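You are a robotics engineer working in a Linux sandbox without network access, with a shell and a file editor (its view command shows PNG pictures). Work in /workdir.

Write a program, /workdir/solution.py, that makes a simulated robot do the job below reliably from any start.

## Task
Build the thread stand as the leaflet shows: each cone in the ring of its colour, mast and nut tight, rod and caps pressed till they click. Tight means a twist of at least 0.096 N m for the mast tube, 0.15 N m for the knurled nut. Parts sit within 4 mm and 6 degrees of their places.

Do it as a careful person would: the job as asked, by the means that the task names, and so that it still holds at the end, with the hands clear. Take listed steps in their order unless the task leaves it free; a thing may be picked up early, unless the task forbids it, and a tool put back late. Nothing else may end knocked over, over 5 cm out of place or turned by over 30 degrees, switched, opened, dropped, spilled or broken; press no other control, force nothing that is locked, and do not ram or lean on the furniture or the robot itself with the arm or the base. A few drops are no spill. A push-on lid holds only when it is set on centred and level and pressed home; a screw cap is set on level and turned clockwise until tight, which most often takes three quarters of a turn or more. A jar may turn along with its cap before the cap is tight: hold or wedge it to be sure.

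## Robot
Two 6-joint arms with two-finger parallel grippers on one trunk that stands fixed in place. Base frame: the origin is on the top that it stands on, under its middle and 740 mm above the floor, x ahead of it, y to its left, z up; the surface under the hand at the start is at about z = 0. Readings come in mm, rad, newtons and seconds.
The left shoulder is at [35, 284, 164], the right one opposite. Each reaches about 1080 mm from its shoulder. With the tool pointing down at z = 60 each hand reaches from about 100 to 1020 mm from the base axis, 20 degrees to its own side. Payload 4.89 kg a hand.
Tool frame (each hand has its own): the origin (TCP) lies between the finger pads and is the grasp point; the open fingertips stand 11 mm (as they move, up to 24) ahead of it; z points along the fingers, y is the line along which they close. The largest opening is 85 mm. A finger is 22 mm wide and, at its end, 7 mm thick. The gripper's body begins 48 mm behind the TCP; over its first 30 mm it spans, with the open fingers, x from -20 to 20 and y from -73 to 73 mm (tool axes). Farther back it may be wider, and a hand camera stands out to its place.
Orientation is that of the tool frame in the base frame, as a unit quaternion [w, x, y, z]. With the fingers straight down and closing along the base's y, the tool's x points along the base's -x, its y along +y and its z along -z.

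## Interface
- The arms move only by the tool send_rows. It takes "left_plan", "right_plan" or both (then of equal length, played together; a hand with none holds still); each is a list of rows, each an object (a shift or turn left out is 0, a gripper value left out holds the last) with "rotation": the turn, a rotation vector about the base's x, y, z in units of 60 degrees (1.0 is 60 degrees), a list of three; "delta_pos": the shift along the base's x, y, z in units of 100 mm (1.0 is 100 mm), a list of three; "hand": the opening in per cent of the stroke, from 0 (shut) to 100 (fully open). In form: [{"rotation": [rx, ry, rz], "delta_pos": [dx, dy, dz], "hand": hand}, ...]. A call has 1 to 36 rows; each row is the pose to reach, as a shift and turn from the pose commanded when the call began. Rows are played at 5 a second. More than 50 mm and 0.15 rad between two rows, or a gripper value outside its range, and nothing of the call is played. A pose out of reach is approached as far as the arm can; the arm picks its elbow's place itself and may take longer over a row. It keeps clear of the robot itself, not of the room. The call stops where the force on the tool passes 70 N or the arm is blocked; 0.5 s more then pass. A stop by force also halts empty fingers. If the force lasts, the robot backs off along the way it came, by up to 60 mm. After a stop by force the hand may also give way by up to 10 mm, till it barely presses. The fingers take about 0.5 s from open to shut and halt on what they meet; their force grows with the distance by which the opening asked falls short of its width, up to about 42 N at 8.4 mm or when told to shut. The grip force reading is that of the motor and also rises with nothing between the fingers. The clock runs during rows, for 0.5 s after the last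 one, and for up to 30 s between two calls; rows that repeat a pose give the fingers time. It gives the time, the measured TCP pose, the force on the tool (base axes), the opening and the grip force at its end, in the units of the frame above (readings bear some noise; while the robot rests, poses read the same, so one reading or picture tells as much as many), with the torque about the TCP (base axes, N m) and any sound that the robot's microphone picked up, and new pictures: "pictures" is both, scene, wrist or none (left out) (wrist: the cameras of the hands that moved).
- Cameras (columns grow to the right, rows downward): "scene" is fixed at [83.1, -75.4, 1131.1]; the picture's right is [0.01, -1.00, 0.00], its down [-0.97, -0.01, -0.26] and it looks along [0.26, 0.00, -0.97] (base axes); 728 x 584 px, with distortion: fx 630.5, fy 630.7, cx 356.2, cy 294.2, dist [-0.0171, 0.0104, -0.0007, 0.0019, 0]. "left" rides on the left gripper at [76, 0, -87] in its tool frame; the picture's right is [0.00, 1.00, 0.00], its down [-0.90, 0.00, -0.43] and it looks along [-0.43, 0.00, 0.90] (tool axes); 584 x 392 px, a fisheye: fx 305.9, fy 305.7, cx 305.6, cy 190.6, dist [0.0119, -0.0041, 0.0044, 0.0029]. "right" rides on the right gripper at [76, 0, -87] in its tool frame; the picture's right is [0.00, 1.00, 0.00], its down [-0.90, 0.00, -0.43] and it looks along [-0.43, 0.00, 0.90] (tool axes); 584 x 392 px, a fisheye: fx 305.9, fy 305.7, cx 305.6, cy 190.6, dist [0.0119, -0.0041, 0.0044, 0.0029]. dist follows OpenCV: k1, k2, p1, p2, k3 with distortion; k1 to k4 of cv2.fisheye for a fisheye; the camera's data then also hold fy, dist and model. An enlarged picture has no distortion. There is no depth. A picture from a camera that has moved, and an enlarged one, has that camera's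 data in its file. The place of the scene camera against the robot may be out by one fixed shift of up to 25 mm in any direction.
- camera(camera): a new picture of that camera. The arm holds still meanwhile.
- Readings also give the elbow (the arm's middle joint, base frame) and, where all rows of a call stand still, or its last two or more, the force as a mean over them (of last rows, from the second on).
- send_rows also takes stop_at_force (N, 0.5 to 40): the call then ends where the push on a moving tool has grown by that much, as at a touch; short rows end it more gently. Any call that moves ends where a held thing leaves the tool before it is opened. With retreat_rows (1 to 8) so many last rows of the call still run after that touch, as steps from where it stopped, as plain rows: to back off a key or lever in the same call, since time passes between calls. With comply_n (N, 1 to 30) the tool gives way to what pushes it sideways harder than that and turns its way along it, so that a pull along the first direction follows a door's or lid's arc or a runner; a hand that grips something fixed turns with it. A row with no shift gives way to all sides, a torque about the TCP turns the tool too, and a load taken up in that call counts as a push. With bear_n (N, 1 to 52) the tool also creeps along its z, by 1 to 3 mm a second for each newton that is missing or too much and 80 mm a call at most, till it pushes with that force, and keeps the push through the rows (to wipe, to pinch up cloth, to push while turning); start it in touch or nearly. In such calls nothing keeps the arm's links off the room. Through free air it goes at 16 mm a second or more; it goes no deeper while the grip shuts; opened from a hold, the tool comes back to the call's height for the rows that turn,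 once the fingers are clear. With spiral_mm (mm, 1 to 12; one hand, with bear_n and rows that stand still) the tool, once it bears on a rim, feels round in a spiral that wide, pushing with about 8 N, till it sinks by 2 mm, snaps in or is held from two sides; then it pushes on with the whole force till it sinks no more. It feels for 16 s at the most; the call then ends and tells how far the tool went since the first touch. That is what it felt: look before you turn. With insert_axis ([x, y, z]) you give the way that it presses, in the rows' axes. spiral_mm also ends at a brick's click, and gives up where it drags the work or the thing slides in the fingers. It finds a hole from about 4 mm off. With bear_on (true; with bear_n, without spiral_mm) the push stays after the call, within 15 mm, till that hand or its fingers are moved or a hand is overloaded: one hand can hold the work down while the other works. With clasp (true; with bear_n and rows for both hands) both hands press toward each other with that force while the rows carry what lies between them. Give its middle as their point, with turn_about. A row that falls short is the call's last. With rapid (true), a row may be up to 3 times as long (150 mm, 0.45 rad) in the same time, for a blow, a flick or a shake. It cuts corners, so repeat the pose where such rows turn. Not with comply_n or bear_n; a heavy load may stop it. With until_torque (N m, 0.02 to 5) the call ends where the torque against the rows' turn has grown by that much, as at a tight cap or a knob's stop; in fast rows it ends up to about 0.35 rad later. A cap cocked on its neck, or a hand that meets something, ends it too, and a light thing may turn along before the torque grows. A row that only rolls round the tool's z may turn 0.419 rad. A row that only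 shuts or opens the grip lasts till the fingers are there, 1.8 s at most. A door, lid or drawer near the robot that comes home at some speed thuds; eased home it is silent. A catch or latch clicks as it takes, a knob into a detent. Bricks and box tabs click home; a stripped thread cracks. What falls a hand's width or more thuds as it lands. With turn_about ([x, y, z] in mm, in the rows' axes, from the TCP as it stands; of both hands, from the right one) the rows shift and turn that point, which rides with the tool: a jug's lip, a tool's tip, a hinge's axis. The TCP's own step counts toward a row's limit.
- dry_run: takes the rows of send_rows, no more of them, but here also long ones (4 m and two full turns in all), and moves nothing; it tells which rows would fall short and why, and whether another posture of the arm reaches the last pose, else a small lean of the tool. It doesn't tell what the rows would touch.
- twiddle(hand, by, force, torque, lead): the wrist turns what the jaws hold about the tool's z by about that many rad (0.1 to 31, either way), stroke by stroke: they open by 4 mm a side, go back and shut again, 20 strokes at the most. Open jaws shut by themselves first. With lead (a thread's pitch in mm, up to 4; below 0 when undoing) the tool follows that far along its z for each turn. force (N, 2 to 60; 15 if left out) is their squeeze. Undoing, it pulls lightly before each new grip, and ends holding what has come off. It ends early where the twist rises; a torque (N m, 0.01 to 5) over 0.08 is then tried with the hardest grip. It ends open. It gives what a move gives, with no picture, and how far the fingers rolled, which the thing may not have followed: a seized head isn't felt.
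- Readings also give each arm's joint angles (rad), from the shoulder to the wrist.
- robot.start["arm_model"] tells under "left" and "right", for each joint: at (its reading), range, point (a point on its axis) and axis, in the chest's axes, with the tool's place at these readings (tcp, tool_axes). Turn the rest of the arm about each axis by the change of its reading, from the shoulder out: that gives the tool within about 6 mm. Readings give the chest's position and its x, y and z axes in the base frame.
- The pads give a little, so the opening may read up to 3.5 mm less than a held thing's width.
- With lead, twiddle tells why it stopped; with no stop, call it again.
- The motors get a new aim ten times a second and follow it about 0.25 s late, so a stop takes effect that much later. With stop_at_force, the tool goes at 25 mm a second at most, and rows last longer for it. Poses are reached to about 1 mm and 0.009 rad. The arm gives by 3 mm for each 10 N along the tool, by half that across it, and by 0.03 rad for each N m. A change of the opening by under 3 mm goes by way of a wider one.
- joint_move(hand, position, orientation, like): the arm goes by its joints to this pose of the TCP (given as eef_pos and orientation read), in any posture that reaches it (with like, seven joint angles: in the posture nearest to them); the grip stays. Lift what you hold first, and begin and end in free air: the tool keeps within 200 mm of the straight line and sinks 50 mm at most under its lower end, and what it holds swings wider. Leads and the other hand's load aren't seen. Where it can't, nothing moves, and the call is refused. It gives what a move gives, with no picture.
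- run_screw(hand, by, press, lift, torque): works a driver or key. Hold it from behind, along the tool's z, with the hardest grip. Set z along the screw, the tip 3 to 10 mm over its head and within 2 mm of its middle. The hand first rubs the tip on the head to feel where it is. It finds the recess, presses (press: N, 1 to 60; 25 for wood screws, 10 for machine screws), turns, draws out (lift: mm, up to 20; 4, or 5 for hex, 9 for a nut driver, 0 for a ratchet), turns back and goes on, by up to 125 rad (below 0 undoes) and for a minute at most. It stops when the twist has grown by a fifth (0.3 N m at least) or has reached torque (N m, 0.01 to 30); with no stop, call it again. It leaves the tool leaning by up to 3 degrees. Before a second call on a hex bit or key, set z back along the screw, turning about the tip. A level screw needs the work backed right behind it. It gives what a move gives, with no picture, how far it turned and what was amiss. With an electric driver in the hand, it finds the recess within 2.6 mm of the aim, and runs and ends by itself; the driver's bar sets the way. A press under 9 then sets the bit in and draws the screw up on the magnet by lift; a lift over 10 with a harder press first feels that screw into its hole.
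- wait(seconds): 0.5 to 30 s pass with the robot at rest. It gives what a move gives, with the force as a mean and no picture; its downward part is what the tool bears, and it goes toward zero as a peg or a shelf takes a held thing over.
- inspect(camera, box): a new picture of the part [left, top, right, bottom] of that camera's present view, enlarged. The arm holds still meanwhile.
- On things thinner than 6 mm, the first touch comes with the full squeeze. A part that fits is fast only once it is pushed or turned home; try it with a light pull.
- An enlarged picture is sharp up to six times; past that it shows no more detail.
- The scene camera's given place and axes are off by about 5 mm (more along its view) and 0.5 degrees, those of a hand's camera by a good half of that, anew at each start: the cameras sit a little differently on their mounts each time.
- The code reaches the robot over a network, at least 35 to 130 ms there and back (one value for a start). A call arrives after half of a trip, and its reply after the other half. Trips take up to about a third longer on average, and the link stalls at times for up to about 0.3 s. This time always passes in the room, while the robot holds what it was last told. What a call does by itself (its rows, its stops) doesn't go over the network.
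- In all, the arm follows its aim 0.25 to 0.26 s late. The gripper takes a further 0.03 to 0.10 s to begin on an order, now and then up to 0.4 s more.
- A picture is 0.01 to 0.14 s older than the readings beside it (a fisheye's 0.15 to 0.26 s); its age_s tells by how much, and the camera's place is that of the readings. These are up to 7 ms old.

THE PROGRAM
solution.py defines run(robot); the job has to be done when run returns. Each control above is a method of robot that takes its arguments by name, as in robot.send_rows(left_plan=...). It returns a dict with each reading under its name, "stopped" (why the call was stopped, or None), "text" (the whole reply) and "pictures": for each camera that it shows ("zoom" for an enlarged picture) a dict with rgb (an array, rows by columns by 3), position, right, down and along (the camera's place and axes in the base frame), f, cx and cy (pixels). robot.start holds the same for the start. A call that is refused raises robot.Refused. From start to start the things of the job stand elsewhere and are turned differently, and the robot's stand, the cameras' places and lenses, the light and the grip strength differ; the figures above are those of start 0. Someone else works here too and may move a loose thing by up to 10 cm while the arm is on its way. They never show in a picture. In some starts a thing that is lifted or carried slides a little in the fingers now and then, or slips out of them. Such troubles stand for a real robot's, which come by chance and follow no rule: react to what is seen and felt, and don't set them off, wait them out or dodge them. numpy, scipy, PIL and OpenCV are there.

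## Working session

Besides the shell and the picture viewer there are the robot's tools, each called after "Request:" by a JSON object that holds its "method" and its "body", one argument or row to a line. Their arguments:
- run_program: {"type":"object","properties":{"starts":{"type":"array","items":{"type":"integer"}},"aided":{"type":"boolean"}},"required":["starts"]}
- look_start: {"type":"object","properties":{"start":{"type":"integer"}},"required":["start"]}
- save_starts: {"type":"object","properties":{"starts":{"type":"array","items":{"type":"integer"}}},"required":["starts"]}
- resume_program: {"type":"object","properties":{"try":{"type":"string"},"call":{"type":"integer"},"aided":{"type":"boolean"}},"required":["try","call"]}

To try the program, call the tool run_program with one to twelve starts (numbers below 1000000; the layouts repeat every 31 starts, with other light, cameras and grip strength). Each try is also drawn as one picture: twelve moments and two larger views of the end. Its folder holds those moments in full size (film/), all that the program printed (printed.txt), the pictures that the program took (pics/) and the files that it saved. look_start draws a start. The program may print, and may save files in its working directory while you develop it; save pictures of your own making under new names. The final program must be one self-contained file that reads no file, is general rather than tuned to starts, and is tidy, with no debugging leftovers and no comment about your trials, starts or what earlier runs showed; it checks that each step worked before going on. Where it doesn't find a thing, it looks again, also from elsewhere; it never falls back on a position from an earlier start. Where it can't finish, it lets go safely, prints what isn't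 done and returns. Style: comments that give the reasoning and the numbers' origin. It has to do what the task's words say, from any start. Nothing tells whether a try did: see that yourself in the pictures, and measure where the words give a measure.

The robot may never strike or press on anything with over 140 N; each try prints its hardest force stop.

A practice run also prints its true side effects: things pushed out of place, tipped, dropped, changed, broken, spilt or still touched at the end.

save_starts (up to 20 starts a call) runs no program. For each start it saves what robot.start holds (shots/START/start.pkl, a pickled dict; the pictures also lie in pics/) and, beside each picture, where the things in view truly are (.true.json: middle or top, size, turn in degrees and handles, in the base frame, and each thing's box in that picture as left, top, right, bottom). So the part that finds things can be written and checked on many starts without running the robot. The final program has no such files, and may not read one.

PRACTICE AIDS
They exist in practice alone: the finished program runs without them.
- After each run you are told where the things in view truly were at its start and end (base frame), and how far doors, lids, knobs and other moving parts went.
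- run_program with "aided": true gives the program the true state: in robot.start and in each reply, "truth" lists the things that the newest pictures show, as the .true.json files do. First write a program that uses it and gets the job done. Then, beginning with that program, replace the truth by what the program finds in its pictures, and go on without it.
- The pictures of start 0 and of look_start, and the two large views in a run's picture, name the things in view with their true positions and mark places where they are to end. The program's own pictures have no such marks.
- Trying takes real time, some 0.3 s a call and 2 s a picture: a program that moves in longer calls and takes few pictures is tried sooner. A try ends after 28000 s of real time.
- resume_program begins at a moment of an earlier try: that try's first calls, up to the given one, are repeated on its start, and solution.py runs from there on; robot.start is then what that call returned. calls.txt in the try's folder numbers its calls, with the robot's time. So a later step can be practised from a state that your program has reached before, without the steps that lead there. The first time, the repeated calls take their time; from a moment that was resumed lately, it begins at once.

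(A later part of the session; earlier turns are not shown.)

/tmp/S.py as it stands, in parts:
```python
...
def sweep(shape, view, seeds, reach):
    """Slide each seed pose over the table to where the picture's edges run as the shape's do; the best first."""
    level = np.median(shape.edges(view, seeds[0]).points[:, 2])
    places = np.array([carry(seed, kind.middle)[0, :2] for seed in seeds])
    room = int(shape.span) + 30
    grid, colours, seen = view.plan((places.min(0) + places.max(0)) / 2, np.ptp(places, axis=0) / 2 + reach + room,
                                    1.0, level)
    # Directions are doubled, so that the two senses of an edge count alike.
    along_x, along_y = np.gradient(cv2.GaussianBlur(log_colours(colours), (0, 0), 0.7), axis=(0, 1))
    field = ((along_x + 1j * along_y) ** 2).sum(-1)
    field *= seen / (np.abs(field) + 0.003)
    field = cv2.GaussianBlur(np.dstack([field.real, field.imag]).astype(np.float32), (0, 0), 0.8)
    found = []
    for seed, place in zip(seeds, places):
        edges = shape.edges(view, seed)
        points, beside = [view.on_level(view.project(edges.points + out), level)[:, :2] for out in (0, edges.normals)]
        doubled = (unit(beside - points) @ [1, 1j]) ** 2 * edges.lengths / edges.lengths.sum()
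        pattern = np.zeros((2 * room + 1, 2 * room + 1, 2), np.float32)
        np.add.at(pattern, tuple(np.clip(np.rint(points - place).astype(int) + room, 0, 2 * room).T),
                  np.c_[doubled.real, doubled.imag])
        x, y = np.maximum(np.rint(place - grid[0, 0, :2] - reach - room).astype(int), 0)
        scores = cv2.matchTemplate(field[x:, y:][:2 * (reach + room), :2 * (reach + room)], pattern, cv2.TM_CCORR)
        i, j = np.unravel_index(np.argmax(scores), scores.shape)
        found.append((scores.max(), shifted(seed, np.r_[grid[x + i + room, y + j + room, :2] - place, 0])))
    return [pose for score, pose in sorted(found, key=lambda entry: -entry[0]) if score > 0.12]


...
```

```bash
cd /workdir && cat dev/p/p7*.py
```

```text
# ---------------------------------------------------------- keeping track of things

class Scout(Cell):
    """Finds bench, base and loose parts, and finds them again when they have moved."""

    def __init__(self, robot):
        super().__init__(robot)
        self.lost_at = None  # where a part was last seen or felt that is now missing

    def get_bearings(self):
        """Find bench, base and cones, and calibrate the cameras.

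        While nothing is known, each hand only rises, draws in and rolls; its arm does not swing.
        """
        views = []
        for rolls in ((-1.5, 1.5), (2.9, 0.0)):
            for hand in self.hands:
                heading, lift, elbow, _, _, roll = hand.joints
                reach = min(UPPER_ARM * np.sin(lift) + FOREARM * np.sin(lift + elbow), 320)
                lift = np.arcsin((reach - FOREARM * np.sin(1.2)) / UPPER_ARM)
                poses = arm_links(hand.side, np.array([[heading, lift, 1.2 - lift, 1.2, np.pi / 2, turn]
                                                       for turn in (roll, *rolls)]))[0]
                for via, pose in zip(poses, poses[1:]):
                    hand.play(as_rows(joint_path(hand.side, [hand.aim, via, pose]), ROW_SHIFT), settle=2)
                    views.append((hand, hand.picture()))
            self.bench = find_bench([view for _, view in views])
            if self.bench:
                break
        else:
            raise Trouble('the trays are not to be seen')
        for _, view in views:
            self.take_in(view, CONES.values())
        self.use(self.right)
        self.use(self.left)
        for hand, view in views:
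            view.correct(hand.correction)
        self.bench = find_bench([view for _, view in views]) or self.bench

    def use(self, hand):
        """Get the other arm out of the way; before its first use, calibrate this hand's camera."""
        self.park(hand.other)
        if hand.calibrated:
            return
        # The mount is out by some mm and tenths of a degree. Views of the base from
        # four sides agree only under the true mount.
        self.find_stand(hand)
        rings = carry(self.stand.pose, RINGS).reshape(-1, 3)
        views = [self.look_at(hand, rings, 35, distance, slant, hand.side * bearing) for distance, slant, bearing in
                 ((370, 0.55, 0.4), (300, 0.1, -0.4), (370, 0.55, -1.3), (370, 0.4, -2.4))]
        solids = [solid for part in self.parts for solid in part.solids]
        pose, borne_out = fit_base(views, self.stand.pose, solids, 14, calibrate=hand)
        if borne_out < 0.75:
            hand.correction = np.zeros(6)
            raise Trouble(f'the {hand.name} pictures of the base disagree')
        hand.calibrated, self.stand.pose, self.stand.colours = True, pose, ring_colours(views[1], pose)

    def screens(self, hand):
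        """What may hide the base from a hand's camera."""
        return self.obstacles() + (Part(hand.held, hand.pose @ hand.hold).solids if hand.held else [])

    def find_stand(self, hand):
        """Look for the base round where it was, or between the trays: from above, then from the sides."""
        around = self.stand.pose if self.stand else frame(self.bench.middle - [40, 0, 0])
        for slant, bearing, reach in ((0.0, None, 130), (0.35, -1.5 * hand.side, 200), (0.35, 0.0, 260)):
            view = self.look_at(hand, around[:3, 3] + 110 * circle(16) + UP * 20, reach, 500, slant, bearing)
            seeds = around @ frame(axes=about(2, np.arange(-np.pi / 4, np.pi / 4, 0.04)))
            for pose in sweep(BASE, view, seeds, reach)[:5]:
                stand, self.stand = self.stand, self.stand or Stand(pose)
                self.stand.pose = pose
                if self.measure_stand(hand, view):
                    self.match_colours(view)
                    return
                self.stand.pose, self.stand = around, stand
        raise Trouble('the base is not to be seen')

    def match_colours(self, view):
        """The base's outline repeats every quarter turn; the colours tell which spindle is which."""
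        if self.stand.colours:
            seen = np.array(ring_colours(view, self.stand.pose))
            quarters = max(range(4), key=lambda k: (np.roll(seen, -k) == self.stand.colours).sum())
            self.stand.pose = self.stand.pose @ frame(axes=about(2, quarters * np.pi / 2))

    def measure_stand(self, hand, view):
        """Correct the base's pose by a picture; False if it is not within some mm of where it was."""
        pose, borne_out = fit_base([view], self.stand.pose, self.screens(hand), 6)
        if borne_out > 0.7:
            self.stand.pose = pose
        return borne_out > 0.7

    def still_loose(self, kind):
        return ORDER.count(kind) - [entry[0] for entry in self.stand.on_pins].count(kind)

    def missing(self, kind):
        return sum(part.kind is kind and part.merit > 0.65 for part in self.parts) < self.still_loose(kind)

    def take_in(self, view, kinds=None, fallen=()):
        """Bring the list of loose parts up to date with a picture; returns those that it shows."""
        kinds = kinds or [kind for kind in dict.fromkeys(ORDER) if self.still_loose(kind)]
        uprights = self.stand.uprights() if self.stand else []
        fixed = self.bench.furniture() + uprights
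        shown = [part for kind in kinds for part in find_kind(kind, view, self.bench, fixed, kind in fallen)
                 if all(solid.distance(part.middle) > 3 for solid in uprights)]
        shown = distinct(shown)

        def outdated(part):
            in_sight = support(part.kind, view, part.pose, self.obstacles(without=part))[1]
            return part.kind in kinds and in_sight > 0.85 and view.scale(part.middle) > 1

        self.parts = distinct(shown + [part for part in self.parts if not outdated(part)])
        return shown

    def search(self, kinds, fallen=()):
        """Picture the table piece by piece until no part of these kinds is missing.

        A piece that stays hidden gets three tries, the second with the far hand.
        """
        cells = level_grid(self.bench.middle[:2], (400, 720), 40, 10).reshape(-1, 3)
        covered = self.bench.furniture() + pedestal(1) + pedestal(-1)
        cells = cells[self.bench.holds(cells, 15) & (gap(cells[:, None], np.zeros(1), covered) > 10)]
        near = norm(cells[:, None] - cells) < 185
        centre, spread = (self.bench.middle, 700) if self.lost_at is None else (self.lost_at, 120)
        likely, tries = np.exp(-norm((cells - centre)[:, :2]) / spread), np.zeros(len(cells))
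        hand = max(self.hands, key=lambda hand: norm(hand.aim[:3, 3] - self.park_pose(hand)[:3, 3]))
        self.lost_at = None
        while any(map(self.missing, kinds)) and (tries < 3).any():
            sides = np.where(cells[:, 1] > self.bench.middle[1] / 2, 1, -1) * np.where(tries == 1, -1, 1)
            weights = likely * (tries < 3) * 0.1 ** tries * np.where(sides == hand.side, 1, 0.25)
            patch = near[np.argmax(near @ weights)] & (tries < 3)
            hand = self.left if (weights * sides)[patch].sum() > 0 else self.right
            tries[patch] += 1
            try:
                self.use(hand)
                view = self.look_at(hand, cells[patch], 70, 520, 0.1 + 0.15 * (tries[patch].min() - 1))
            except Trouble:
                continue
            self.take_in(view, fallen=fallen)
            tries[view.sees(cells[:, None] + 22 * circle(4)).all(1) & ~hidden_by(self.obstacles(), view.eye, cells)] = 3

    def choose(self, kind):
        """The loose part of a kind to take next: the one nearest to the base."""
        if self.lost_at is not None or not any(part.kind is kind for part in self.parts):
            self.search([kind], fallen=[kind])
        parts = [part for part in self.parts if part.kind is kind]
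        if not parts:
            raise Trouble(f'no {kind.name} is to be seen')
        costs = [norm(part.middle - self.stand.pose[:3, 3]) / 30 - 30 * part.merit for part in parts]
        return parts[np.argmin(costs + self.variety(len(parts)))]

    def look_again(self, hand, part):
        """A close look at a part and its neighbours: the part as it lies now, and the picture."""
        view = self.look_at(hand, part.points, max(100 - part.kind.sprawl, 50), 250 + part.kind.height / 2)
        self.parts.remove(part)
        found = [other for other in self.take_in(view, fallen=[part.kind]) if other.kind is part.kind]
        if not found:
            self.lost_at = part.middle
            raise Trouble(f'the {part.kind.name} is no longer where it was')
        part = min(found, key=lambda other: norm(other.middle - part.middle))
        return self.replace(part), view

    def replace(self, part):
        """Enter a part in the list in place of whatever was thought to lie there."""
        self.parts = [other for other in self.parts if len(distinct([part, other])) == 2] + [part]
        return part

    def pin_down(self, part, views):
        """A part's height and tilt from two pictures taken from different sides."""
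        starts = [part.pose]
        if part.pose[2, 2] > 0.85:
            upright = turned_about(part.pose, part.middle, swing(part.pose[:3, 2], UP))
            starts = [upright, part.pose, *turned_about(upright, part.middle, rotation(0.3 * circle(6)))]
        found = best_fit(part.kind, views, starts, (3, 3, 3, 0.05, 0.05, 0.1), self.obstacles(without=part))
        if found.merit < 0.55:
            raise Trouble(f'the {part.kind.name} has moved between two pictures')
        return self.replace(found)

    def measure_hold(self, hand):
        """Find the held part's pose in the fingers; it may have slid, or pivoted between them."""
        kind = hand.held
        for margin, slides, pivots in ((10, [0], [0]), (40, (0, -5, 5, -10, 10), (0, -0.12, 0.12, -0.3, 0.3, -0.6, 0.6))):
            view = hand.picture(with_margin(carry(hand.pose @ hand.hold, kind.sparse), margin))
            tool, pinch = hand.pose_in(view), UP * (fingertip(hand.opening) - 6)
            moves = sorted(itertools.product(slides, slides, pivots), key=lambda move: norm(np.multiply(move, (1, 1, 40))))
            starts = [tool @ shifted(turned_about(hand.hold, pinch, about(1, pivot)), (x, 0, z)) for x, z, pivot in moves]
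            found = best_fit(kind, [view], starts, (1.5, 1.5, 1.5, 0.04, 0.04, 0.1), good=0.85)
            if found.merit > 0.8:
                break
        if found.merit < 0.6:
            raise Trouble(f'the {kind.name} is not to be made out in the fingers')
        hand.hold = np.linalg.inv(tool) @ found.pose


# ------------------------------------------------------ picking up and setting down

# The part's width between the fingers, and how low on the part they reach. The
# first grip leaves the part free to go on its pin; a second one, round the
# foot, serves to turn a part that has fallen on its head.
Grip = namedtuple('Grip', 'width lowest')
GRIPS = {MAST: [Grip(18.3, 125)], PAD: [Grip(55.3, 1.8)], HOLDER: [Grip(39, 15), Grip(41, -6)],
         **{cone: [Grip(46.5, 60)] for cone in CONES.values()}, CAP: [Grip(17.5, 5), Grip(35.5, -9)],
         ROD: [Grip(5.7, 99)], GUIDE: [Grip(26, 3)], NUT: [Grip(26.2, 2.5)]}
LET_GO = 12.0  # how far the fingers open to let go

Grasp = namedtuple('Grasp', 'cost hand pose approach width opening direct')
Seating = namedtuple('Seating', 'cost place hover')
Resting = namedtuple('Resting', 'cost pose')


def tool_on(grip, yaws, lean=0.0, depth=11.0):
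    """Tool poses in the part's frame, leaning off its axis (camera upward if positive).

    The axis crosses the fingers, 11 mm to either side, at `depth` behind their tips.
    """
    axes = about(2, yaws) @ about(1, lean) @ FINGERS_DOWN
    height = grip.lowest + depth * abs(np.cos(lean)) + 11 * abs(np.sin(lean))
    return frame(UP * height - axes[..., 2] * (fingertip(grip.width) - depth), axes)


def release_height(kind, tools):
    """The spindle's tip must not reach the palm, so pads and holders slide down the last bit by themselves."""
    return np.maximum(tools[..., 2, 3], SPINDLE_TOP - PALM + 5 if kind in (PAD, HOLDER) else -np.inf)


class Handler(Scout):
    """Plans grasps from which a part can be put in place, and carries them out."""

    def least_room(self, hand, stages, opening, solids):
        """For each of several ways, given as poses stage by stage, the room at its narrowest stage."""
        least = np.full(len(stages[0]), np.inf)
        for poses in stages:
            open_ = least > 0
            if open_.any():
                least[open_] = np.minimum(least[open_], self.room(hand, poses[open_], opening, solids))
        return least

    def strain(self, hand, poses):
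        """Cost of poses with the arm stretched, where it is less exact, or with the wrist far rolled."""
        joints = joints_for(hand.side, poses)[0]
        return 40 * np.maximum(0.9 - joints[:, 2], 0) + 8 * np.maximum(np.abs(joints[:, 5]) - 1.2, 0)

    def plan_seating(self, hand, kind, hold, width, places, solids):
        """The best place and turn of the hand for putting a part, held so, on its pin; or None."""
        count = 4 if kind is GUIDE else 24
        spun = frame(axes=about(2, np.arange(count) * 2 * np.pi / count)) @ np.linalg.inv(hold)
        home = np.concatenate([self.stand.at(place, SEATS[kind].home) @ spun for place in places])
        above = shifted(home, UP * (self.stand.top() + 20 - SEATS[kind].home))
        home[:, 2, 3] = release_height(kind, home)
        # Hovering 45 mm aside, the camera sees the pin past the part.
        hover = shifted(above, -45 * unit((home[:, :3, 0] + home[:, :3, 2]) * [1, 1, 0]))
        room = self.least_room(hand, [home, (2 * home + above) / 3, above, hover], width + LET_GO, solids)
        cost = 0.5 * self.effort(hand, hover) + self.strain(hand, home) + 2 * np.maximum(12 - room, 0)
        cost = np.where(room > 1.5, cost, np.inf)
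        best = np.argmin(cost)
        return Seating(cost[best], places[best // count], hover[best]) if room[best] > 1.5 else None

    def free_spots(self, part):
        """Level places with room all round, near a part and easy to reach."""
        cells = level_grid(self.bench.middle[:2], (300, 510), 30, 0).reshape(-1, 3)
        cells[:, 2] = self.bench.level(cells)
        solids = self.obstacles(without=part) + [self.stand.plate()]
        room = gap(cells[:, None] + 8 * UP, np.array([part.kind.sprawl]), solids, 80.0)
        from_arms = norm(np.abs(cells[:, :2]) - SHOULDER[:2])
        cost = norm(cells - part.middle) / 12 + np.abs(from_arms - 400) / 6 - room
        usable = self.bench.holds(cells, part.kind.sprawl + 30) & (room > 20) & (from_arms > 280)
        return cells[[i for i in np.argsort(cost) if usable[i] and self.bench.even(cells[i], part.kind.radius + 10)][:40:4]]

    def plan_resting(self, hand, kind, hold, width, spots, solids):
        """The best pose for setting a part, held so, down on one of the spots, as nearly upright as can be."""
        upright = np.linalg.inv(hold)
        lean = angle_between(upright[:3, 2], -UP)
        for tilt in np.unique(np.maximum(lean - np.array([1.15, 0.9, 0.6]), 0)):
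            tool = frame(axes=rotation(tilt * unit(np.cross(upright[:3, 2], -UP)))) @ upright
            points = carry(tool @ hold, kind.points)
            bottom = min(points[:, 2].min(), lowest(tool[None], width)[0] - 1)
            if points[:, 2].min() - bottom > 13 or not len(spots):
                continue
            spun = frame(axes=about(2, np.arange(16) * np.pi / 8)) @ shifted(tool, -np.r_[points.mean(0)[:2], bottom])
            poses = np.concatenate([shifted(spun, spot) for spot in spots])
            room = self.least_room(hand, [poses, shifted(poses, -60 * poses[:, :3, 2]), shifted(poses, 70 * UP),
                                          shifted(poses, 140 * UP)], width + LET_GO, solids)
            cost = 0.5 * self.effort(hand, poses) + 0.1 * np.arange(len(poses)) + np.maximum(25 - room, 0)
            if room[np.argmin(cost)] > 5:
                return Resting(60 * tilt, poses[np.argmin(cost)])
        return None

    def plan_grasp(self, part, hands, places):
        """The best grasp of a loose part, or None. It is direct if it serves for one of the places."""
        kind, best = part.kind, None
        count = 4 if kind is GUIDE else 16 if kind is HOLDER else 24
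        yaws = np.arange(count) * 2 * np.pi / count
        on_one_rib = 8 * (kind is HOLDER) * (np.arange(count) % 2 == 0)
        spots, surfaces = self.free_spots(part), self.surfaces()
        solids = {hand: self.obstacles(without=part) + self.parked(hand.other) for hand in hands}
        leans = [0.0] if kind is GUIDE else np.arange(-3, 10) * np.pi / 12
        options = sorted((35 * abs(lean) + 20 * number + (11 - depth) + 2.5 * (9 - play), number, lean, depth, play)
                         for number in range(len(GRIPS[kind])) for lean in leans for play in (9, 4)
                         for depth in ((11, 5) if lean else (11,)) if number or lean < 1.6)
        sequels = {}
        for (fixed_cost, number, lean, depth, play), hand in itertools.product(options, hands):
            if best and fixed_cost > best.cost:
                break
            grip = GRIPS[kind][number]
            opening = grip.width + 2 * play + 2
            poses = part.pose @ tool_on(grip, yaws, lean, depth)
            steep = poses[:, 2, 2] < -0.55
            if not steep.any():
                continue
            poses = poses[steep]
            # The approach begins above all loose parts; the part leaves straight upward.
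            back = np.maximum((OVER_ALL + 12 - lowest(poses, opening)) / -poses[:, 2, 2], 60)[:, None] * -poses[:, :3, 2]
            stages = [poses] + [shifted(poses, shift) for shift in (0.15 * back, 0.35 * back, 0.6 * back, back, 45 * UP)]
            room = self.least_room(hand, stages, opening, solids[hand])
            ground = np.minimum(self.room(hand, poses, grip.width, surfaces),
                                self.room(hand, poses, min(opening + 5, WIDEST), surfaces))
            cost = (fixed_cost + on_one_rib[steep] + 0.4 * self.effort(hand, stages[4]) + self.strain(hand, poses)
                    + 2 * np.maximum(12 - room, 0) + 8 * np.maximum(0.5 - ground, 0) + 30 * np.abs(poses[:, 2, 1]))
            cost = np.where((room > 2.5) & (ground > -1.5), cost, np.inf)
            i = np.argmin(cost)
            if cost[i] == np.inf or (best and cost[i] > best.cost):
                continue
            key = hand, number, lean
            if key not in sequels:
                hold = np.linalg.inv(poses[i]) @ part.pose
                # The nut is turned by the wrist, so it has to be held squarely.
                fit_for_pin = places and not number and lean > -0.6 and not (kind is NUT and lean)
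                if fit_for_pin and self.plan_seating(hand, kind, hold, grip.width, places, solids[hand] + surfaces):
                    sequels[key] = 0.0, True
                else:
                    resting = kind not in (MAST, ROD) and self.plan_resting(hand, kind, hold, grip.width, spots, solids[hand])
                    sequels[key] = 50 * bool(places) + resting.cost if resting else np.inf, False
            extra, direct = sequels[key]
            if cost[i] + extra < (best.cost if best else np.inf):
                best = Grasp(cost[i] + extra, hand, poses[i], stages[4][i], grip.width, opening, direct)
        return best

    def close_on(self, hand, part, pose, width):
        """Go in gently from the approach pose and shut the fingers."""
        if hand.line(pose, step=5, stop_at_force=8):
            if norm(hand.pose[:3, 3] - pose[:3, 3]) > 3:
                raise Trouble(f'the fingers met something on their way to the {part.kind.name}')
            hand.shift(3 * UP)  # they touched the ground, and their tips advance as they shut
        hand.set_opening(0)
        if abs(hand.opening - width) > min(5.0, width / 2):
            shut_at = hand.opening
            hand.set_opening(min(max(width, shut_at) + LET_GO, WIDEST))
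            raise Trouble(f'the fingers shut at {shut_at:.0f} mm, not on the {part.kind.name}')
        hand.held, hand.width, hand.hold = part.kind, hand.opening, np.linalg.inv(hand.pose) @ part.pose

    def take(self, hand, part, places):
        """Look at a part twice, grip it and lift it; returns whether the grip serves for one of the places."""
        self.use(hand)
        part, view = self.look_again(hand, part)
        for second_look in (True, False):
            grasp = self.plan_grasp(part, [hand], places)
            if grasp is None:
                raise Trouble(f'the {hand.name} hand cannot get at the {part.kind.name}')
            self.travel(hand, grasp.approach, grasp.opening, settle=2 * second_look)
            if second_look:
                part = self.pin_down(part, [view, hand.picture(with_margin(part.points, 15))])
        self.close_on(hand, part, grasp.pose, grasp.width)
        self.parts.remove(part)
        if hand.shift(45 * UP, step=15):
            raise Trouble(f'the {part.kind.name} does not come up')
        return grasp.direct

    def let_go(self, hand):
        """Open the fingers and draw them back along their own length."""
        hand.held = None
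        hand.set_opening(min(hand.width + LET_GO, WIDEST))
        hand.shift(-50 * hand.aim[:3, 2], step=25)

    def set_down(self, hand):
        kind = hand.held
        self.measure_hold(hand)
        spots = self.free_spots(Part(kind, hand.pose @ hand.hold))
        resting = self.plan_resting(hand, kind, hand.hold, hand.width, spots, self.obstacles() + self.parked(hand.other))
        if resting is None:
            raise Trouble(f'there is no room to set the {kind.name} down')
        self.travel(hand, shifted(resting.pose, (OVER_ALL + 10) * UP))
        if hand.line(shifted(resting.pose, -UP), step=5, stop_at_force=5) and hand.pose[2, 3] > resting.pose[2, 3] + 5:
            raise Trouble(f'the {kind.name} met something on its way down')
        part = Part(kind, hand.pose @ hand.hold, 0.7)
        self.let_go(hand)
        self.parts.append(part)

    def set_aside(self, part):
        """Move a part to a free spot; False if no hand can get at it."""
        grasp = self.plan_grasp(part, self.hands, [])
        if grasp:
            self.take(grasp.hand, part, [])
            self.set_down(grasp.hand)
        return bool(grasp)

    def fetch(self, kind):
        """Return a hand that holds a part of the kind ready for its pin, setting it down in between if need be."""
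        places = self.stand.free_places(kind)
        for _ in range(5):
            part = self.choose(kind)
            grasp = self.plan_grasp(part, self.hands, places)
            if grasp is None:
                neighbours = sorted(self.parts, key=lambda other: other.distance(part.points))[1:4]
                if not any(self.set_aside(other) for other in neighbours if other.distance(part.points) < 90):
                    self.parts.remove(part)  # to be found afresh, in case it was seen wrongly
                    raise Trouble(f'no hand can get at the {kind.name}')
            elif self.take(grasp.hand, part, places):
                return grasp.hand
            else:
                self.set_down(grasp.hand)
        raise Trouble(f'the {kind.name} does not come to lie so that it can be fitted')
```

```bash
cd /workdir && cat dev/p/p8*.py; cat dev/plan_test.py; cat dev/ds.py; cat dev/fake.py
```

```text
# ------------------------------------------------------------------- the assembly

# Pitch, the most turns it can take, and the twist to ask for. The task wants 0.096
# and 0.15 N m; the mast gets more than the nut, whose twist it has to bear.
Thread = namedtuple('Thread', 'pitch turns twist')
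THREADS = {MAST: Thread(1.25, 6, 0.22), NUT: Thread(1.0, 10, 0.19)}


class Builder(Handler):
    """Puts the parts on the stand, one after the other."""

    def __init__(self, robot):
        super().__init__(robot)
        self.under_way = None  # (hand, kind, place) of a part that may be on its pin but is not yet checked
        self.fast = False  # whether that part has clicked or come tight
        self.done = 0

    def line_up(self, hand):
        """Measure part and pin from close by. Returns the place, the pin's top, and the tool pose that sets the foot on it."""
        kind = hand.held
        for _ in range(4):
            seating = self.plan_seating(hand, kind, hand.hold, hand.width, self.stand.free_places(kind),
                                        self.surfaces() + self.obstacles() + self.parked(hand.other))
            if seating is None:
                raise Trouble(f'the {kind.name} cannot be fitted as it is held')
            self.travel(hand, seating.hover, settle=2)
            self.measure_hold(hand)
            top = self.stand.at(seating.place, SEATS[kind].pin)[:3, 3]
            view = hand.picture(with_margin(np.vstack([*carry(self.stand.pose, RINGS), top]), 12))
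            if not self.measure_stand(hand, view):
                self.find_stand(hand)
                continue
            held = (hand.aim @ hand.hold)[:3, :3]
            turn = swing(held[:, 2], UP)
            if kind is GUIDE:
                askew = turn_of(self.stand.pose[:3, :3] @ (turn @ held).T)[2]
                turn = about(2, wrap(askew, GUIDE.period)) @ turn
            if norm(turn_of(turn)) < 0.1:
                top, tool = self.measure_pin(hand, seating.place), frame(axes=turn) @ hand.aim
                return seating.place, top, shifted(tool, top - (tool @ hand.hold)[:3, 3])
        raise Trouble(f'the {kind.name} and its pin do not come into line')

    def measure_pin(self, hand, place):
        """The top of the pin for the held part, from an enlarged picture of that end if it shows."""
        kind = hand.held
        top = self.stand.at(place, SEATS[kind].pin)
        if kind is MAST or kind in CONES.values():  # the stud is level with the rings; a cone's mouth is wide
            return top[:3, 3]
        shape = {ROD: MAST, GUIDE: ROD, NUT: ROD}.get(kind, SPINDLE_TIP)
        prior = top if shape is SPINDLE_TIP else self.stand.at(place, SEATS[shape].home)
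        view = hand.picture(with_margin(top[None, :3, 3] - 8 * UP, 22))
        screens = self.screens(hand)
        pose = fit(shape, [view], prior, (2.5, 1.5, 1, 0.6), prior, (1, 1, 0.4, 0.005, 0.005, 0.01), solids=screens)
        return (pose @ np.linalg.inv(prior) @ top if support(shape, view, pose, screens)[0] > 0.6 else top)[:3, 3]

    def peck(self, hand, top, tool, tries):
        """Feel for the pin with light touches; a sideways rub would push or tip the loose base.

        The hole catches within about 1.1 mm. Each miss makes the places round it less likely.
        """
        seat = SEATS[hand.held]
        offsets = level_grid((0, 0), (4, 4), 0.25, 0).reshape(-1, 3)
        belief = (1 + (norm(offsets) / 1.5) ** 2) ** -2

        def catches(misses):
            return np.exp(-(norm(misses[..., :2]) / 1.1) ** 4)

        for _ in range(tries):
            offset = offsets[np.argmax(catches(offsets[:, None] - offsets) @ belief)]
            hand.line(shifted(tool, offset + 5 * UP), step=20, settle=1)
            hand.line(shifted(tool, offset - min(seat.pin - seat.touch + 3, 11) * UP), step=3, stop_at_force=4)
            if top[2] - hand.foot[2] > min(5, (seat.pin - seat.touch) / 2):
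                return True
            belief *= 1 - 0.85 * catches(offsets - (hand.foot - top))
            hand.shift(5 * UP)
        return False

    def feed(self, hand):
        """Get the held part started on its pin."""
        kind = hand.held
        for tries in (4, 10, 16):
            place, top, tool = self.line_up(hand)
            above = shifted(tool, UP * (hand.aim[2, 3] - tool[2, 3]))
            hand.line(above, step=25)
            self.under_way, self.fast, hand.heard = (hand, kind, place), False, ''
            self.stand.on_pins.append((kind, place))
            if self.peck(hand, top, tool, tries):
                return
            hand.line(above, step=25)
            self.forget()
        raise Trouble(f'the {kind.name} does not go on its pin')

    def forget(self):
        self.stand.on_pins.remove(self.under_way[1:])
        self.under_way = None

    def lower(self, hand):
        """Take the part down its pin until it meets its seat, or as far as the hand can go."""
        kind = hand.held
        goal = shifted(hand.aim, UP * (self.stand.pose[2, 3] + SEATS[kind].touch - (hand.aim @ hand.hold)[2, 3]))
        goal[2, 3] = release_height(kind, goal)
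        for force in (5, 8, 12):
            touched = hand.line(goal if kind in (PAD, HOLDER) else shifted(goal, -6 * UP), step=4, stop_at_force=force)
            if hand.pose[2, 3] < goal[2, 3] + 3.5:
                break
        else:
            raise Trouble(f'the {kind.name} sticks {hand.pose[2, 3] - goal[2, 3]:.0f} mm short of its seat')
        if kind in (PAD, HOLDER):
            touched = self.measure_stand(hand, hand.picture())
        if not touched:
            raise Trouble(f'the {kind.name} went down beside its pin')

    def press(self, hand):
        """Push until the click, at about 2 N for each mm; if none is heard, see whether a light pull is resisted."""
        for push in (6, 4, 4, 4):
            if 'snap' in hand.heard or 'click' in hand.heard or hand.force[2] > 28:
                break
            hand.shift(-push * UP, step=2)
        hand.line(shifted(hand.aim, UP * max(hand.force[2], 0) / 2.2))
        if 'snap' in hand.heard or 'click' in hand.heard:
            return True
        hand.shift(3 * UP, step=1.5, settle=3)
        resisted = hand.force[2] < -3
        hand.shift(-3 * UP, step=1.5)
        return resisted

    def screw(self, hand):
        """Turn the held part until it is tight; False if it is not held squarely enough, or never comes tight."""
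        kind, hold = hand.held, hand.hold
        if hold[2, 2] > -np.cos(0.06) or abs(carry(hold, UP * GRIPS[kind][0].lowest)[0, 0]) > 3.5:
            return False
        thread, hand.held = THREADS[kind], None
        for _ in range(thread.turns // 2):
            reply = hand.twiddle(by=4 * np.pi, force=25, torque=thread.twist, lead=thread.pitch)
            if 'torque asked' in (reply['stopped'] or ''):
                return True
        return False

    def secure(self, hand):
        """Bring the held part, which is on its pin, home, and let go of it."""
        kind = hand.held
        self.lower(hand)
        self.fast = self.screw(hand) if kind in THREADS else self.press(hand) if kind in (CAP, ROD) else True
        self.let_go(hand)

    def inspect_seat(self, hand, kind, place):
        """The part as it sits on its pin, from a picture; None if it is not there."""
        for _ in range(2):
            view = self.look_at(hand, self.stand.part(kind, place).points, 15, 240, 0.4, also=carry(self.stand.pose, RINGS))
            if self.measure_stand(hand, view):
                break
            self.find_stand(hand)
        seat = SEATS[kind]
        spins = sorted(np.arange(-5, 6) * 0.14, key=abs) if kind is GUIDE else [0.0]
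        starts = [self.stand.at(place, height) @ frame(axes=about(2, spin))
                  for height in np.arange(seat.home, seat.pin, 6)[:12] for spin in spins]
        found = best_fit(kind, [view], starts, (0.5, 0.5, 3, 0.02, 0.02, 0.1), self.obstacles(), good=0.75)
        return found if found.merit > 0.5 else None

    def grip_on_pin(self, hand, part):
        grip = GRIPS[part.kind][0]
        count = 4 if part.kind is GUIDE else 16
        upright = turned_about(part.pose, carry(part.pose, UP * grip.lowest)[0], swing(part.pose[:3, 2], UP))
        poses = upright @ tool_on(grip, np.arange(count) * 2 * np.pi / count)
        room = self.least_room(hand, [poses, shifted(poses, 60 * UP)], grip.width + 16, self.obstacles())
        pose = poses[np.argmin(self.effort(hand, poses) + self.strain(hand, poses) + 5 * np.maximum(8 - room, 0))]
        self.travel(hand, shifted(pose, 60 * UP), grip.width + 16)
        self.close_on(hand, part, pose, grip.width)

    def add(self, kind):
        """One attempt at a step, from wherever the last one left off."""
        if self.under_way is None:
            hand = next((hand for hand in self.hands if hand.held), None)
            if hand and (hand.held is not kind or (self.setbacks % 2 == 0 and kind not in (MAST, ROD))):
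                self.set_down(hand)
            if not (hand and hand.held):
                self.make_room(kind)
                hand = self.fetch(kind)
            self.feed(hand)
            self.secure(hand)
        hand, _, place = self.under_way
        for again in (True, False):
            part = self.inspect_seat(hand, kind, place)
            if part is None:
                self.lost_at = self.stand.at(place, 0)[:3, 3]
                self.forget()
                raise Trouble(f'the {kind.name} is not on its pin')
            # A pad or holder that hangs on its spindle is taken home by the cone.
            too_high = part.pose[2, 3] - self.stand.at(place, SEATS[kind].home)[2, 3]
            if kind in (PAD, HOLDER) or (too_high < 3 and (self.fast or kind is GUIDE or kind in CONES.values())):
                return
            if again:
                self.grip_on_pin(hand, part)
                self.secure(hand)
        raise Trouble(f'the {kind.name} is not home')

    def in_the_way(self, part):
        """Whether a loose part lies over the rings, or stands where an arm's heel has to pass."""
        on_base = (np.abs(carry(np.linalg.inv(self.stand.pose), part.points)[:, :2]) < 80).all(1).any()
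        return on_base or any(self.heel_gaps(hand, np.arange(-1.1, 1.2, 0.05), part.solids).min() < 0 for hand in self.hands)

    def make_room(self, kind):
        """Set aside what is in the way; after some setbacks, try without."""
        for _ in range(4 * (self.setbacks < 4)):
            if not any(self.set_aside(part) for part in list(self.parts) if part.kind is not kind and self.in_the_way(part)):
                break

    def recover(self):
        """After a setback, bring the hands up into free air."""
        for hand in self.hands:
            if hand.slipped_at is not None:
                self.lost_at, hand.slipped_at = hand.slipped_at, None
                hand.set_opening(min(hand.width + LET_GO, WIDEST))
            if self.under_way and hand.held:
                rise = self.stand.top() + 20 - hand.foot[2]
                if hand.shift(rise * UP, step=5, stop_at_force=7):  # it is fast on its pin
                    self.let_go(hand)
                else:
                    self.forget()
            rise = OVER_ALL + 10 - lowest(hand.aim[None], hand.opening, hand.load)[0]
            if rise > 0:
                hand.shift(rise * (UP if hand.held else hand.aim[:3, 2] / min(hand.aim[2, 2], -0.6)), step=20)

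    def persist(self, step, *arguments):
        for self.setbacks in range(9):
            try:
                if self.setbacks:
                    self.recover()
                return step(*arguments)
            except Trouble as trouble:
                print(f'setback: {trouble}')
        raise Trouble('nine attempts failed')

    def build(self):
        self.persist(self.get_bearings)
        self.search(set(ORDER))
        for kind in ORDER:
            self.persist(self.add, kind)
            self.under_way, self.done = None, self.done + 1
            print(f'{kind.name} is in place')

    def withdraw(self):
        """Put down what is still held and fold the arms away."""
        self.setbacks = 0
        for step in (lambda hand: self.recover(), lambda hand: hand.held and self.set_down(hand), self.park):
            for hand in self.hands:
                try:
                    step(hand)
                except Trouble as trouble:
                    print(f'on withdrawing: {trouble}')


def run(robot):
    builder = Builder(robot)
    try:
        builder.build()
        print('The thread stand is built.')
    except Trouble as trouble:
        print(f'Stopped: {trouble}. Not done: ' + ', '.join(kind.name for kind in ORDER[builder.done:]))
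    if builder.stand:
        builder.withdraw()
# whole flow on the kinematic stand-in, perception replaced by the truth
import sys,time,json,traceback,io,contextlib; sys.path.insert(0,'/workdir/dev')
from ds import *
from fake import Fake
S=build()
def world(st,T,rng):
    b=T[0]; yc=min((-170,-120,-70,-20,30,80,130,180),key=lambda y:abs(y-YC[st])); bench=S.Bench((317 if st in (7,28,29) else 367,yc))
    stand=S.Stand(S.frame(b['centre'][:2]+[0],S.about(2,np.radians(b['yaw'])))); stand.colours=S.COLOURS
    parts=[S.Part(k,k.resting(bench.block(k.name))) for k in (S.MAST,S.ROD)]; cones=list(S.CONES.values())
    for t in T[1:]:
        k=cones.pop() if t['name']=='thread cone' else {'felt pad':S.PAD,'cone holder':S.HOLDER,'spool cap':S.CAP,'thread guide':S.GUIDE}.get(t['name'])
        if k is None: continue
        c=np.array(t['centre'],float); tilt=np.radians(t['tilt']); hd=np.radians(t['yaw'])
        if 0<tilt<1: d=-(bench.level(c+25*S.circle(16))@S.circle(16)); hd=np.arctan2(d[1],d[0])
        A=S.about(2,hd)@S.about(1,1.65 if tilt>1 else tilt); parts.append(S.Part(k,S.frame(c-A@k.middle,A)))
    for k in dict.fromkeys(S.ORDER):
        while sum(p.kind is k for p in parts)<S.ORDER.count(k):
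            side=1 if k in (S.PAD,S.NUT,*S.CONES.values()) else -1
            c=np.array([rng.uniform(80,650),yc+side*rng.uniform(0,540),0]); c[2]=bench.level(c); p=S.Part(k,k.resting(c))
            if bench.holds(c,40) and min(s.distance(p.points).min() for s in bench.furniture()+S.pedestal(1)+S.pedestal(-1)+[stand.plate()]+[s for q in parts for s in q.solids])>18 and (k.height<50 or S.norm(abs(c[:2])-(60,420))>250): parts.append(p)
    return bench,stand,parts
YC=[-72,-171,136,130,-169,80,30,-20,29,-70,-176,131,31,30,130,130,131,129,30,-71,-172,-171,-170,32,-71,-73,-70,-175,184,28,30]
class B(S.Builder):
    def find_stand(s,hand):
        s.look_at(hand,s.W[1].pose[:3,3]+110*S.circle(16)+20*S.UP,130,500); s.stand=s.W[1]
    def take_in(s,view,kinds=None,fallen=()):
        shown=[p for p in s.W[2] if (kinds is None or p.kind in kinds) and S.support(p.kind,view,p.pose,s.bench.furniture())[1]>.7]
        s.parts=S.distinct(shown+s.parts); return shown
    def pin_down(s,part,views):
        assert S.support(part.kind,views[1],part.pose)[1]>.6,'second view'
        return part
    def measure_hold(s,hand): pass
    def measure_stand(s,hand,view):
        v=S.support(S.BASE,view,s.stand.pose,s.screens(hand))[1]
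        if v<.1: print('base hidden',round(v,2),S.ORDER[s.done].name)
        return True
    def measure_pin(s,hand,place): return s.stand.at(place,S.SEATS[hand.held].pin)[:3,3]
    def close_on(s,hand,part,pose,width):
        hand.robot.block=width; super().close_on(hand,part,pose,width); s.W[2].remove(part)
        lean=np.degrees(np.arccos(min(1,-hand.hold[2,2])))
        if lean>5 or (hand.side>0)!=(part.kind in (S.PAD,S.NUT,*S.CONES.values())): print(part.kind.name,hand.name[0],part.middle.round()[:2],round(lean))
    def set_down(s,hand): super().set_down(hand); s.W[2].append(s.parts[-1]); print('-> aside',s.parts[-1].middle.round())
    def lower(s,hand):
        try: super().lower(hand)
        except S.Trouble: hand.shift(6*S.UP)
    def press(s,hand): return True
    def screw(s,hand): return hand.hold[2,2]<-.99
    def inspect_seat(s,hand,kind,place):
        s.measure_stand(hand,s.look_at(hand,s.stand.part(kind,place).points,15,240,.4)); return s.stand.part(kind,place)
class F(Fake):
    block=0
    def send_rows(s,**k):
        super().send_rows(**k)
        for h in ('left','right'):
            if s.st[h+'_grip_width']==0: s.st[h+'_grip_width']=s.block
        return dict(s.st,stopped=None)
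if __name__=='__main__':
  for st in [int(a) for a in sys.argv[1:]]:
    r=F(S,st); b=B(r); b.W=world(st,r.start['truth'],np.random.default_rng(st)); t0=time.time()
    S.find_bench=lambda v:b.W[0]; S.fit_base=lambda v,p,*a,**k:(p,1); S.ring_colours=lambda *a:S.COLOURS
    o=io.StringIO()
    with contextlib.redirect_stdout(o):
        try: b.build(); b.withdraw()
        except S.Trouble as e: print('FAILED',e)
    print(st,'done',b.done,'sim',round(r.t),'cpu',round(time.time()-t0),'; '.join(l for l in o.getvalue().splitlines() if 'in place' not in l)[:900],flush=True)
# loader for the survey data set
import sys,glob,pickle,numpy as np,cv2,os
sys.path[:0]=['/workdir','/workdir/dev']
np.set_printoptions(precision=2,suppress=True,linewidth=170)
import types
def build(upto='p[0-8]'):
    S=types.ModuleType('S'); src=''.join(open(f).read() for f in sorted(glob.glob(f'/workdir/dev/p/{upto}*.py')))
    open('/tmp/S.py','w').write(src); exec(compile(src,'/tmp/S.py','exec'),S.__dict__); return S
STARTS=[31,4,7,8,10,11,13,15,18,24,27]
def load(S,st,cal=True):
    d=f'/workdir/runs/015_start{st}'; data,truth,b=pickle.load(open(d+'/data.pkl','rb'))
    fs=[f for f in sorted(glob.glob(d+'/pics/*.png')) if '/000_' not in f]; out=[]
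    C=pickle.load(open(d+'/cal.pkl','rb')) if cal and os.path.exists(d+'/cal.pkl') else None
    for f,(h,tag,vd,tr) in zip(fs,data):
        v=S.View.__new__(S.View); v.__dict__.update(vd); v.rgb=cv2.imread(f)[...,::-1].copy(); v.hand=h; v.truth=tr; v.file=f
        v.tag,v.t=(tag,None) if isinstance(tag,str) else tag
        if C: v.correct(C[h])
        out.append(v)
    return out,truth,b
def mont(ims,out,cols,size=292):
    o=[]
    for im in ims:
        k=size/max(im.shape[:2]); im=cv2.resize(im,None,fx=k,fy=k,interpolation=cv2.INTER_AREA); t=np.zeros((size,size,3),np.uint8); t[:im.shape[0],:im.shape[1]]=im[:size,:size]; o.append(t)
    while len(o)%cols: o.append(o[0]*0)
    cv2.imwrite(out,np.vstack([np.hstack(o[i:i+cols]) for i in range(0,len(o),cols)])[...,::-1])
# kinematic stand-in for the robot: catches python errors and planning failures without the simulator
import pickle,numpy as np,json
from scipy.spatial.transform import Rotation
class Fake:
    class Refused(Exception): pass
    def __init__(s,S,start):
        s.S=S; s.start=pickle.load(open(f'/workdir/shots/{start}/start.pkl','rb')); s.st={k:v for k,v in s.start.items() if k.startswith(('left_','right_'))}
        s.start['truth']=json.load(open(f'/workdir/shots/{start}/pics/000_scene.true.json'))['things']; s.t=0
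        s.mount={h:np.linalg.inv(s.pose(h))@S.View(s.start['pictures'][h],np.zeros(6),None).given for h in ('left','right')}
    def pose(s,h):
        w,x,y,z=s.st[h+'_orientation']; return s.S.frame(s.st[h+'_eef_pos'],Rotation.from_quat([x,y,z,w]).as_matrix())
    def send_rows(s,left_plan=None,right_plan=None,**k):
        for h,pl in (('left',left_plan),('right',right_plan)):
            if not pl: continue
            d=np.array([[0,0,0]]+[r['delta_pos'] for r in pl])*100; w=np.array([[0,0,0]]+[r['rotation'] for r in pl])*np.pi/3
            assert len(pl)<=36 and np.linalg.norm(np.diff(d,axis=0),axis=1).max()<=50 and np.linalg.norm(np.diff(w,axis=0),axis=1).max()<=.15
            T=s.pose(h); T=s.S.frame(T[:3,3]+d[-1],s.S.rotation(w[-1])@T[:3,:3]); x,y,z,ww=Rotation.from_matrix(T[:3,:3]).as_quat()
            s.st[h+'_eef_pos']=list(T[:3,3]); s.st[h+'_orientation']=[ww,x,y,z]
            s.st[h+'_joint angles']=list(np.insert(s.S.joints_for(1 if h=='left' else -1,T[None])[0][0],2,0))
            for r in pl:
                if 'hand' in r: s.st[h+'_grip_width']=r['hand']*.85
            s.t+=0.6+0.2*len(pl)
        return dict(s.st,stopped=None,time=s.t)
    def pic(s,h):
        T=s.pose(h)@s.mount[h]; return dict(s.start['pictures'][h],position=T[:3,3],right=T[:3,0],down=T[:3,1],along=T[:3,2])
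    def camera(s,camera): return {'pictures':{camera:s.pic(camera)}}
    def inspect(s,camera,box): return {'pictures':{'zoom':s.pic(camera)}}
```

```bash
cd /workdir && export OMP_NUM_THREADS=1 OPENBLAS_NUM_THREADS=1; sed -i 's/carry(seed, kind.middle)\[0, :2\]/carry(seed, shape.middle)[0, :2]/' dev/p/p4_find.py; cat dev/p/p[0-8]*.py > /tmp/S.py; python3 -m pyflakes /tmp/S.py 2>&1 | head; python3 -c "import pylint" ; python3 --version; ls runs/015_start4 runs/015_start4/pics | head -30; cat runs/015_start4/calls.txt | head -8; du -sh runs; df -h /workdir | tail -1; cat dev/survey_run.py | head -80
```

```text
python3.13: No module named pyflakes
Python 3.13.15
runs/015_start4:
cal.pkl
calls.txt
data.pkl
film
film.png
out.txt
pics
printed.txt
solution.py

runs/015_start4/pics:
000_left.json
000_left.png
000_right.json
000_right.png
000_scene.json
000_scene.png
002_left.json
002_left.png
006_zoom.json
006_zoom.png
008_zoom.json
008_zoom.png
011_zoom.json
011_zoom.png
013_zoom.json
013_zoom.png
016_zoom.json
016_zoom.png
1 2.9 s send_rows
2 2.9 s camera
3 6.2 s send_rows
4 8.4 s send_rows
5 8.5 s inspect
6 10.9 s send_rows
7 11.0 s inspect
8 13.9 s send_rows
434M	runs
/dev/vda        252G  2.0G   80G   3% /
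import sys,pickle,time
def run(robot):
    sys.stdout=open('out.txt','w',buffering=1); t0=time.time()
    truth=list(robot.start['truth'])
    class W:
        def __getattr__(s,k): return getattr(robot,k)
        def inspect(s,**k):
            r=robot.inspect(**k); s.last=r.get('truth') or []
            for t in s.last:
                if not any(t['name']==u['name'] and norm(np.subtract(t['centre'],u['centre']))<5 for u in truth): truth.append(t)
            return r
    w=W(); w.last=[]
    c=Cell(w); data=[]
    def keep(h,v,tag):
        d=dict(v.__dict__); d.pop('rgb'); data.append((h.name,tag,d,w.last))
    L,R=c.left,c.right
    v=c.look_at(L,(370,250,0),600,0.1,None,spread=200); keep(L,v,'wide')
    c.bench,s=find_bench([v]); print('bench',c.bench.middle,s)
    yc=c.bench.middle[1]
    B=np.array([t for t in robot.start['truth'] if 'base' in t['name']][0]['centre'][:2]+[16.])
    class Bs:
        def solids(s): return [Solid.rod(B,B+[0,0,130],75),Solid.rod(c.bench.block('mast'),c.bench.block('mast')+[0,0,150],15)]+[Solid.rod(t['centre'][:2]+[0],t['centre'][:2]+[t['foot_top_z'][1]],26) for t in truth if t['name']=='thread cone']
    c.base=Bs()
    for h in (L,R):
        c.park(h.other)
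        for x,y in ((530,410),(200,430),(190,130),(480,140)):
            keep(h,c.look_at(h,(x,yc+h.side*y,0),520,0.1,225,spread=150),'survey')
        for b,sl,d in ((0,0.55,370),(-2.1*h.side,0.4,370),(0,0,330)):
            keep(h,c.look_at(h,B,d,sl,125,bearing=b,spread=70),'cal')
        ts=[t for t in truth if 'base' not in t['name'] and (t['centre'][1]-yc)*h.side>0]
        if h is R: ts+=[{'name':n,'centre':list(c.bench.block(n)+[0,0,90])} for n in ('mast','rod')]
        for t in sorted(ts,key=lambda t:t['centre'][0]):
            try:
                big=t['name'] in ('mast','rod','thread cone','thread guide')
                keep(h,c.look_at(h,t['centre'],270,0,100),('top',t))
                keep(h,c.look_at(h,t['centre'],260,0.5,80 if big else 50),('slant',t))
            except Trouble as e: print(t,e)
    print('wall',time.time()-t0)
    pickle.dump((data,truth,c.bench.middle),open('data.pkl','wb'))Traceback (most recent call last):
  File "<string>", line 1, in <module>
    import pylint
ModuleNotFoundError: No module named 'pylint'
```

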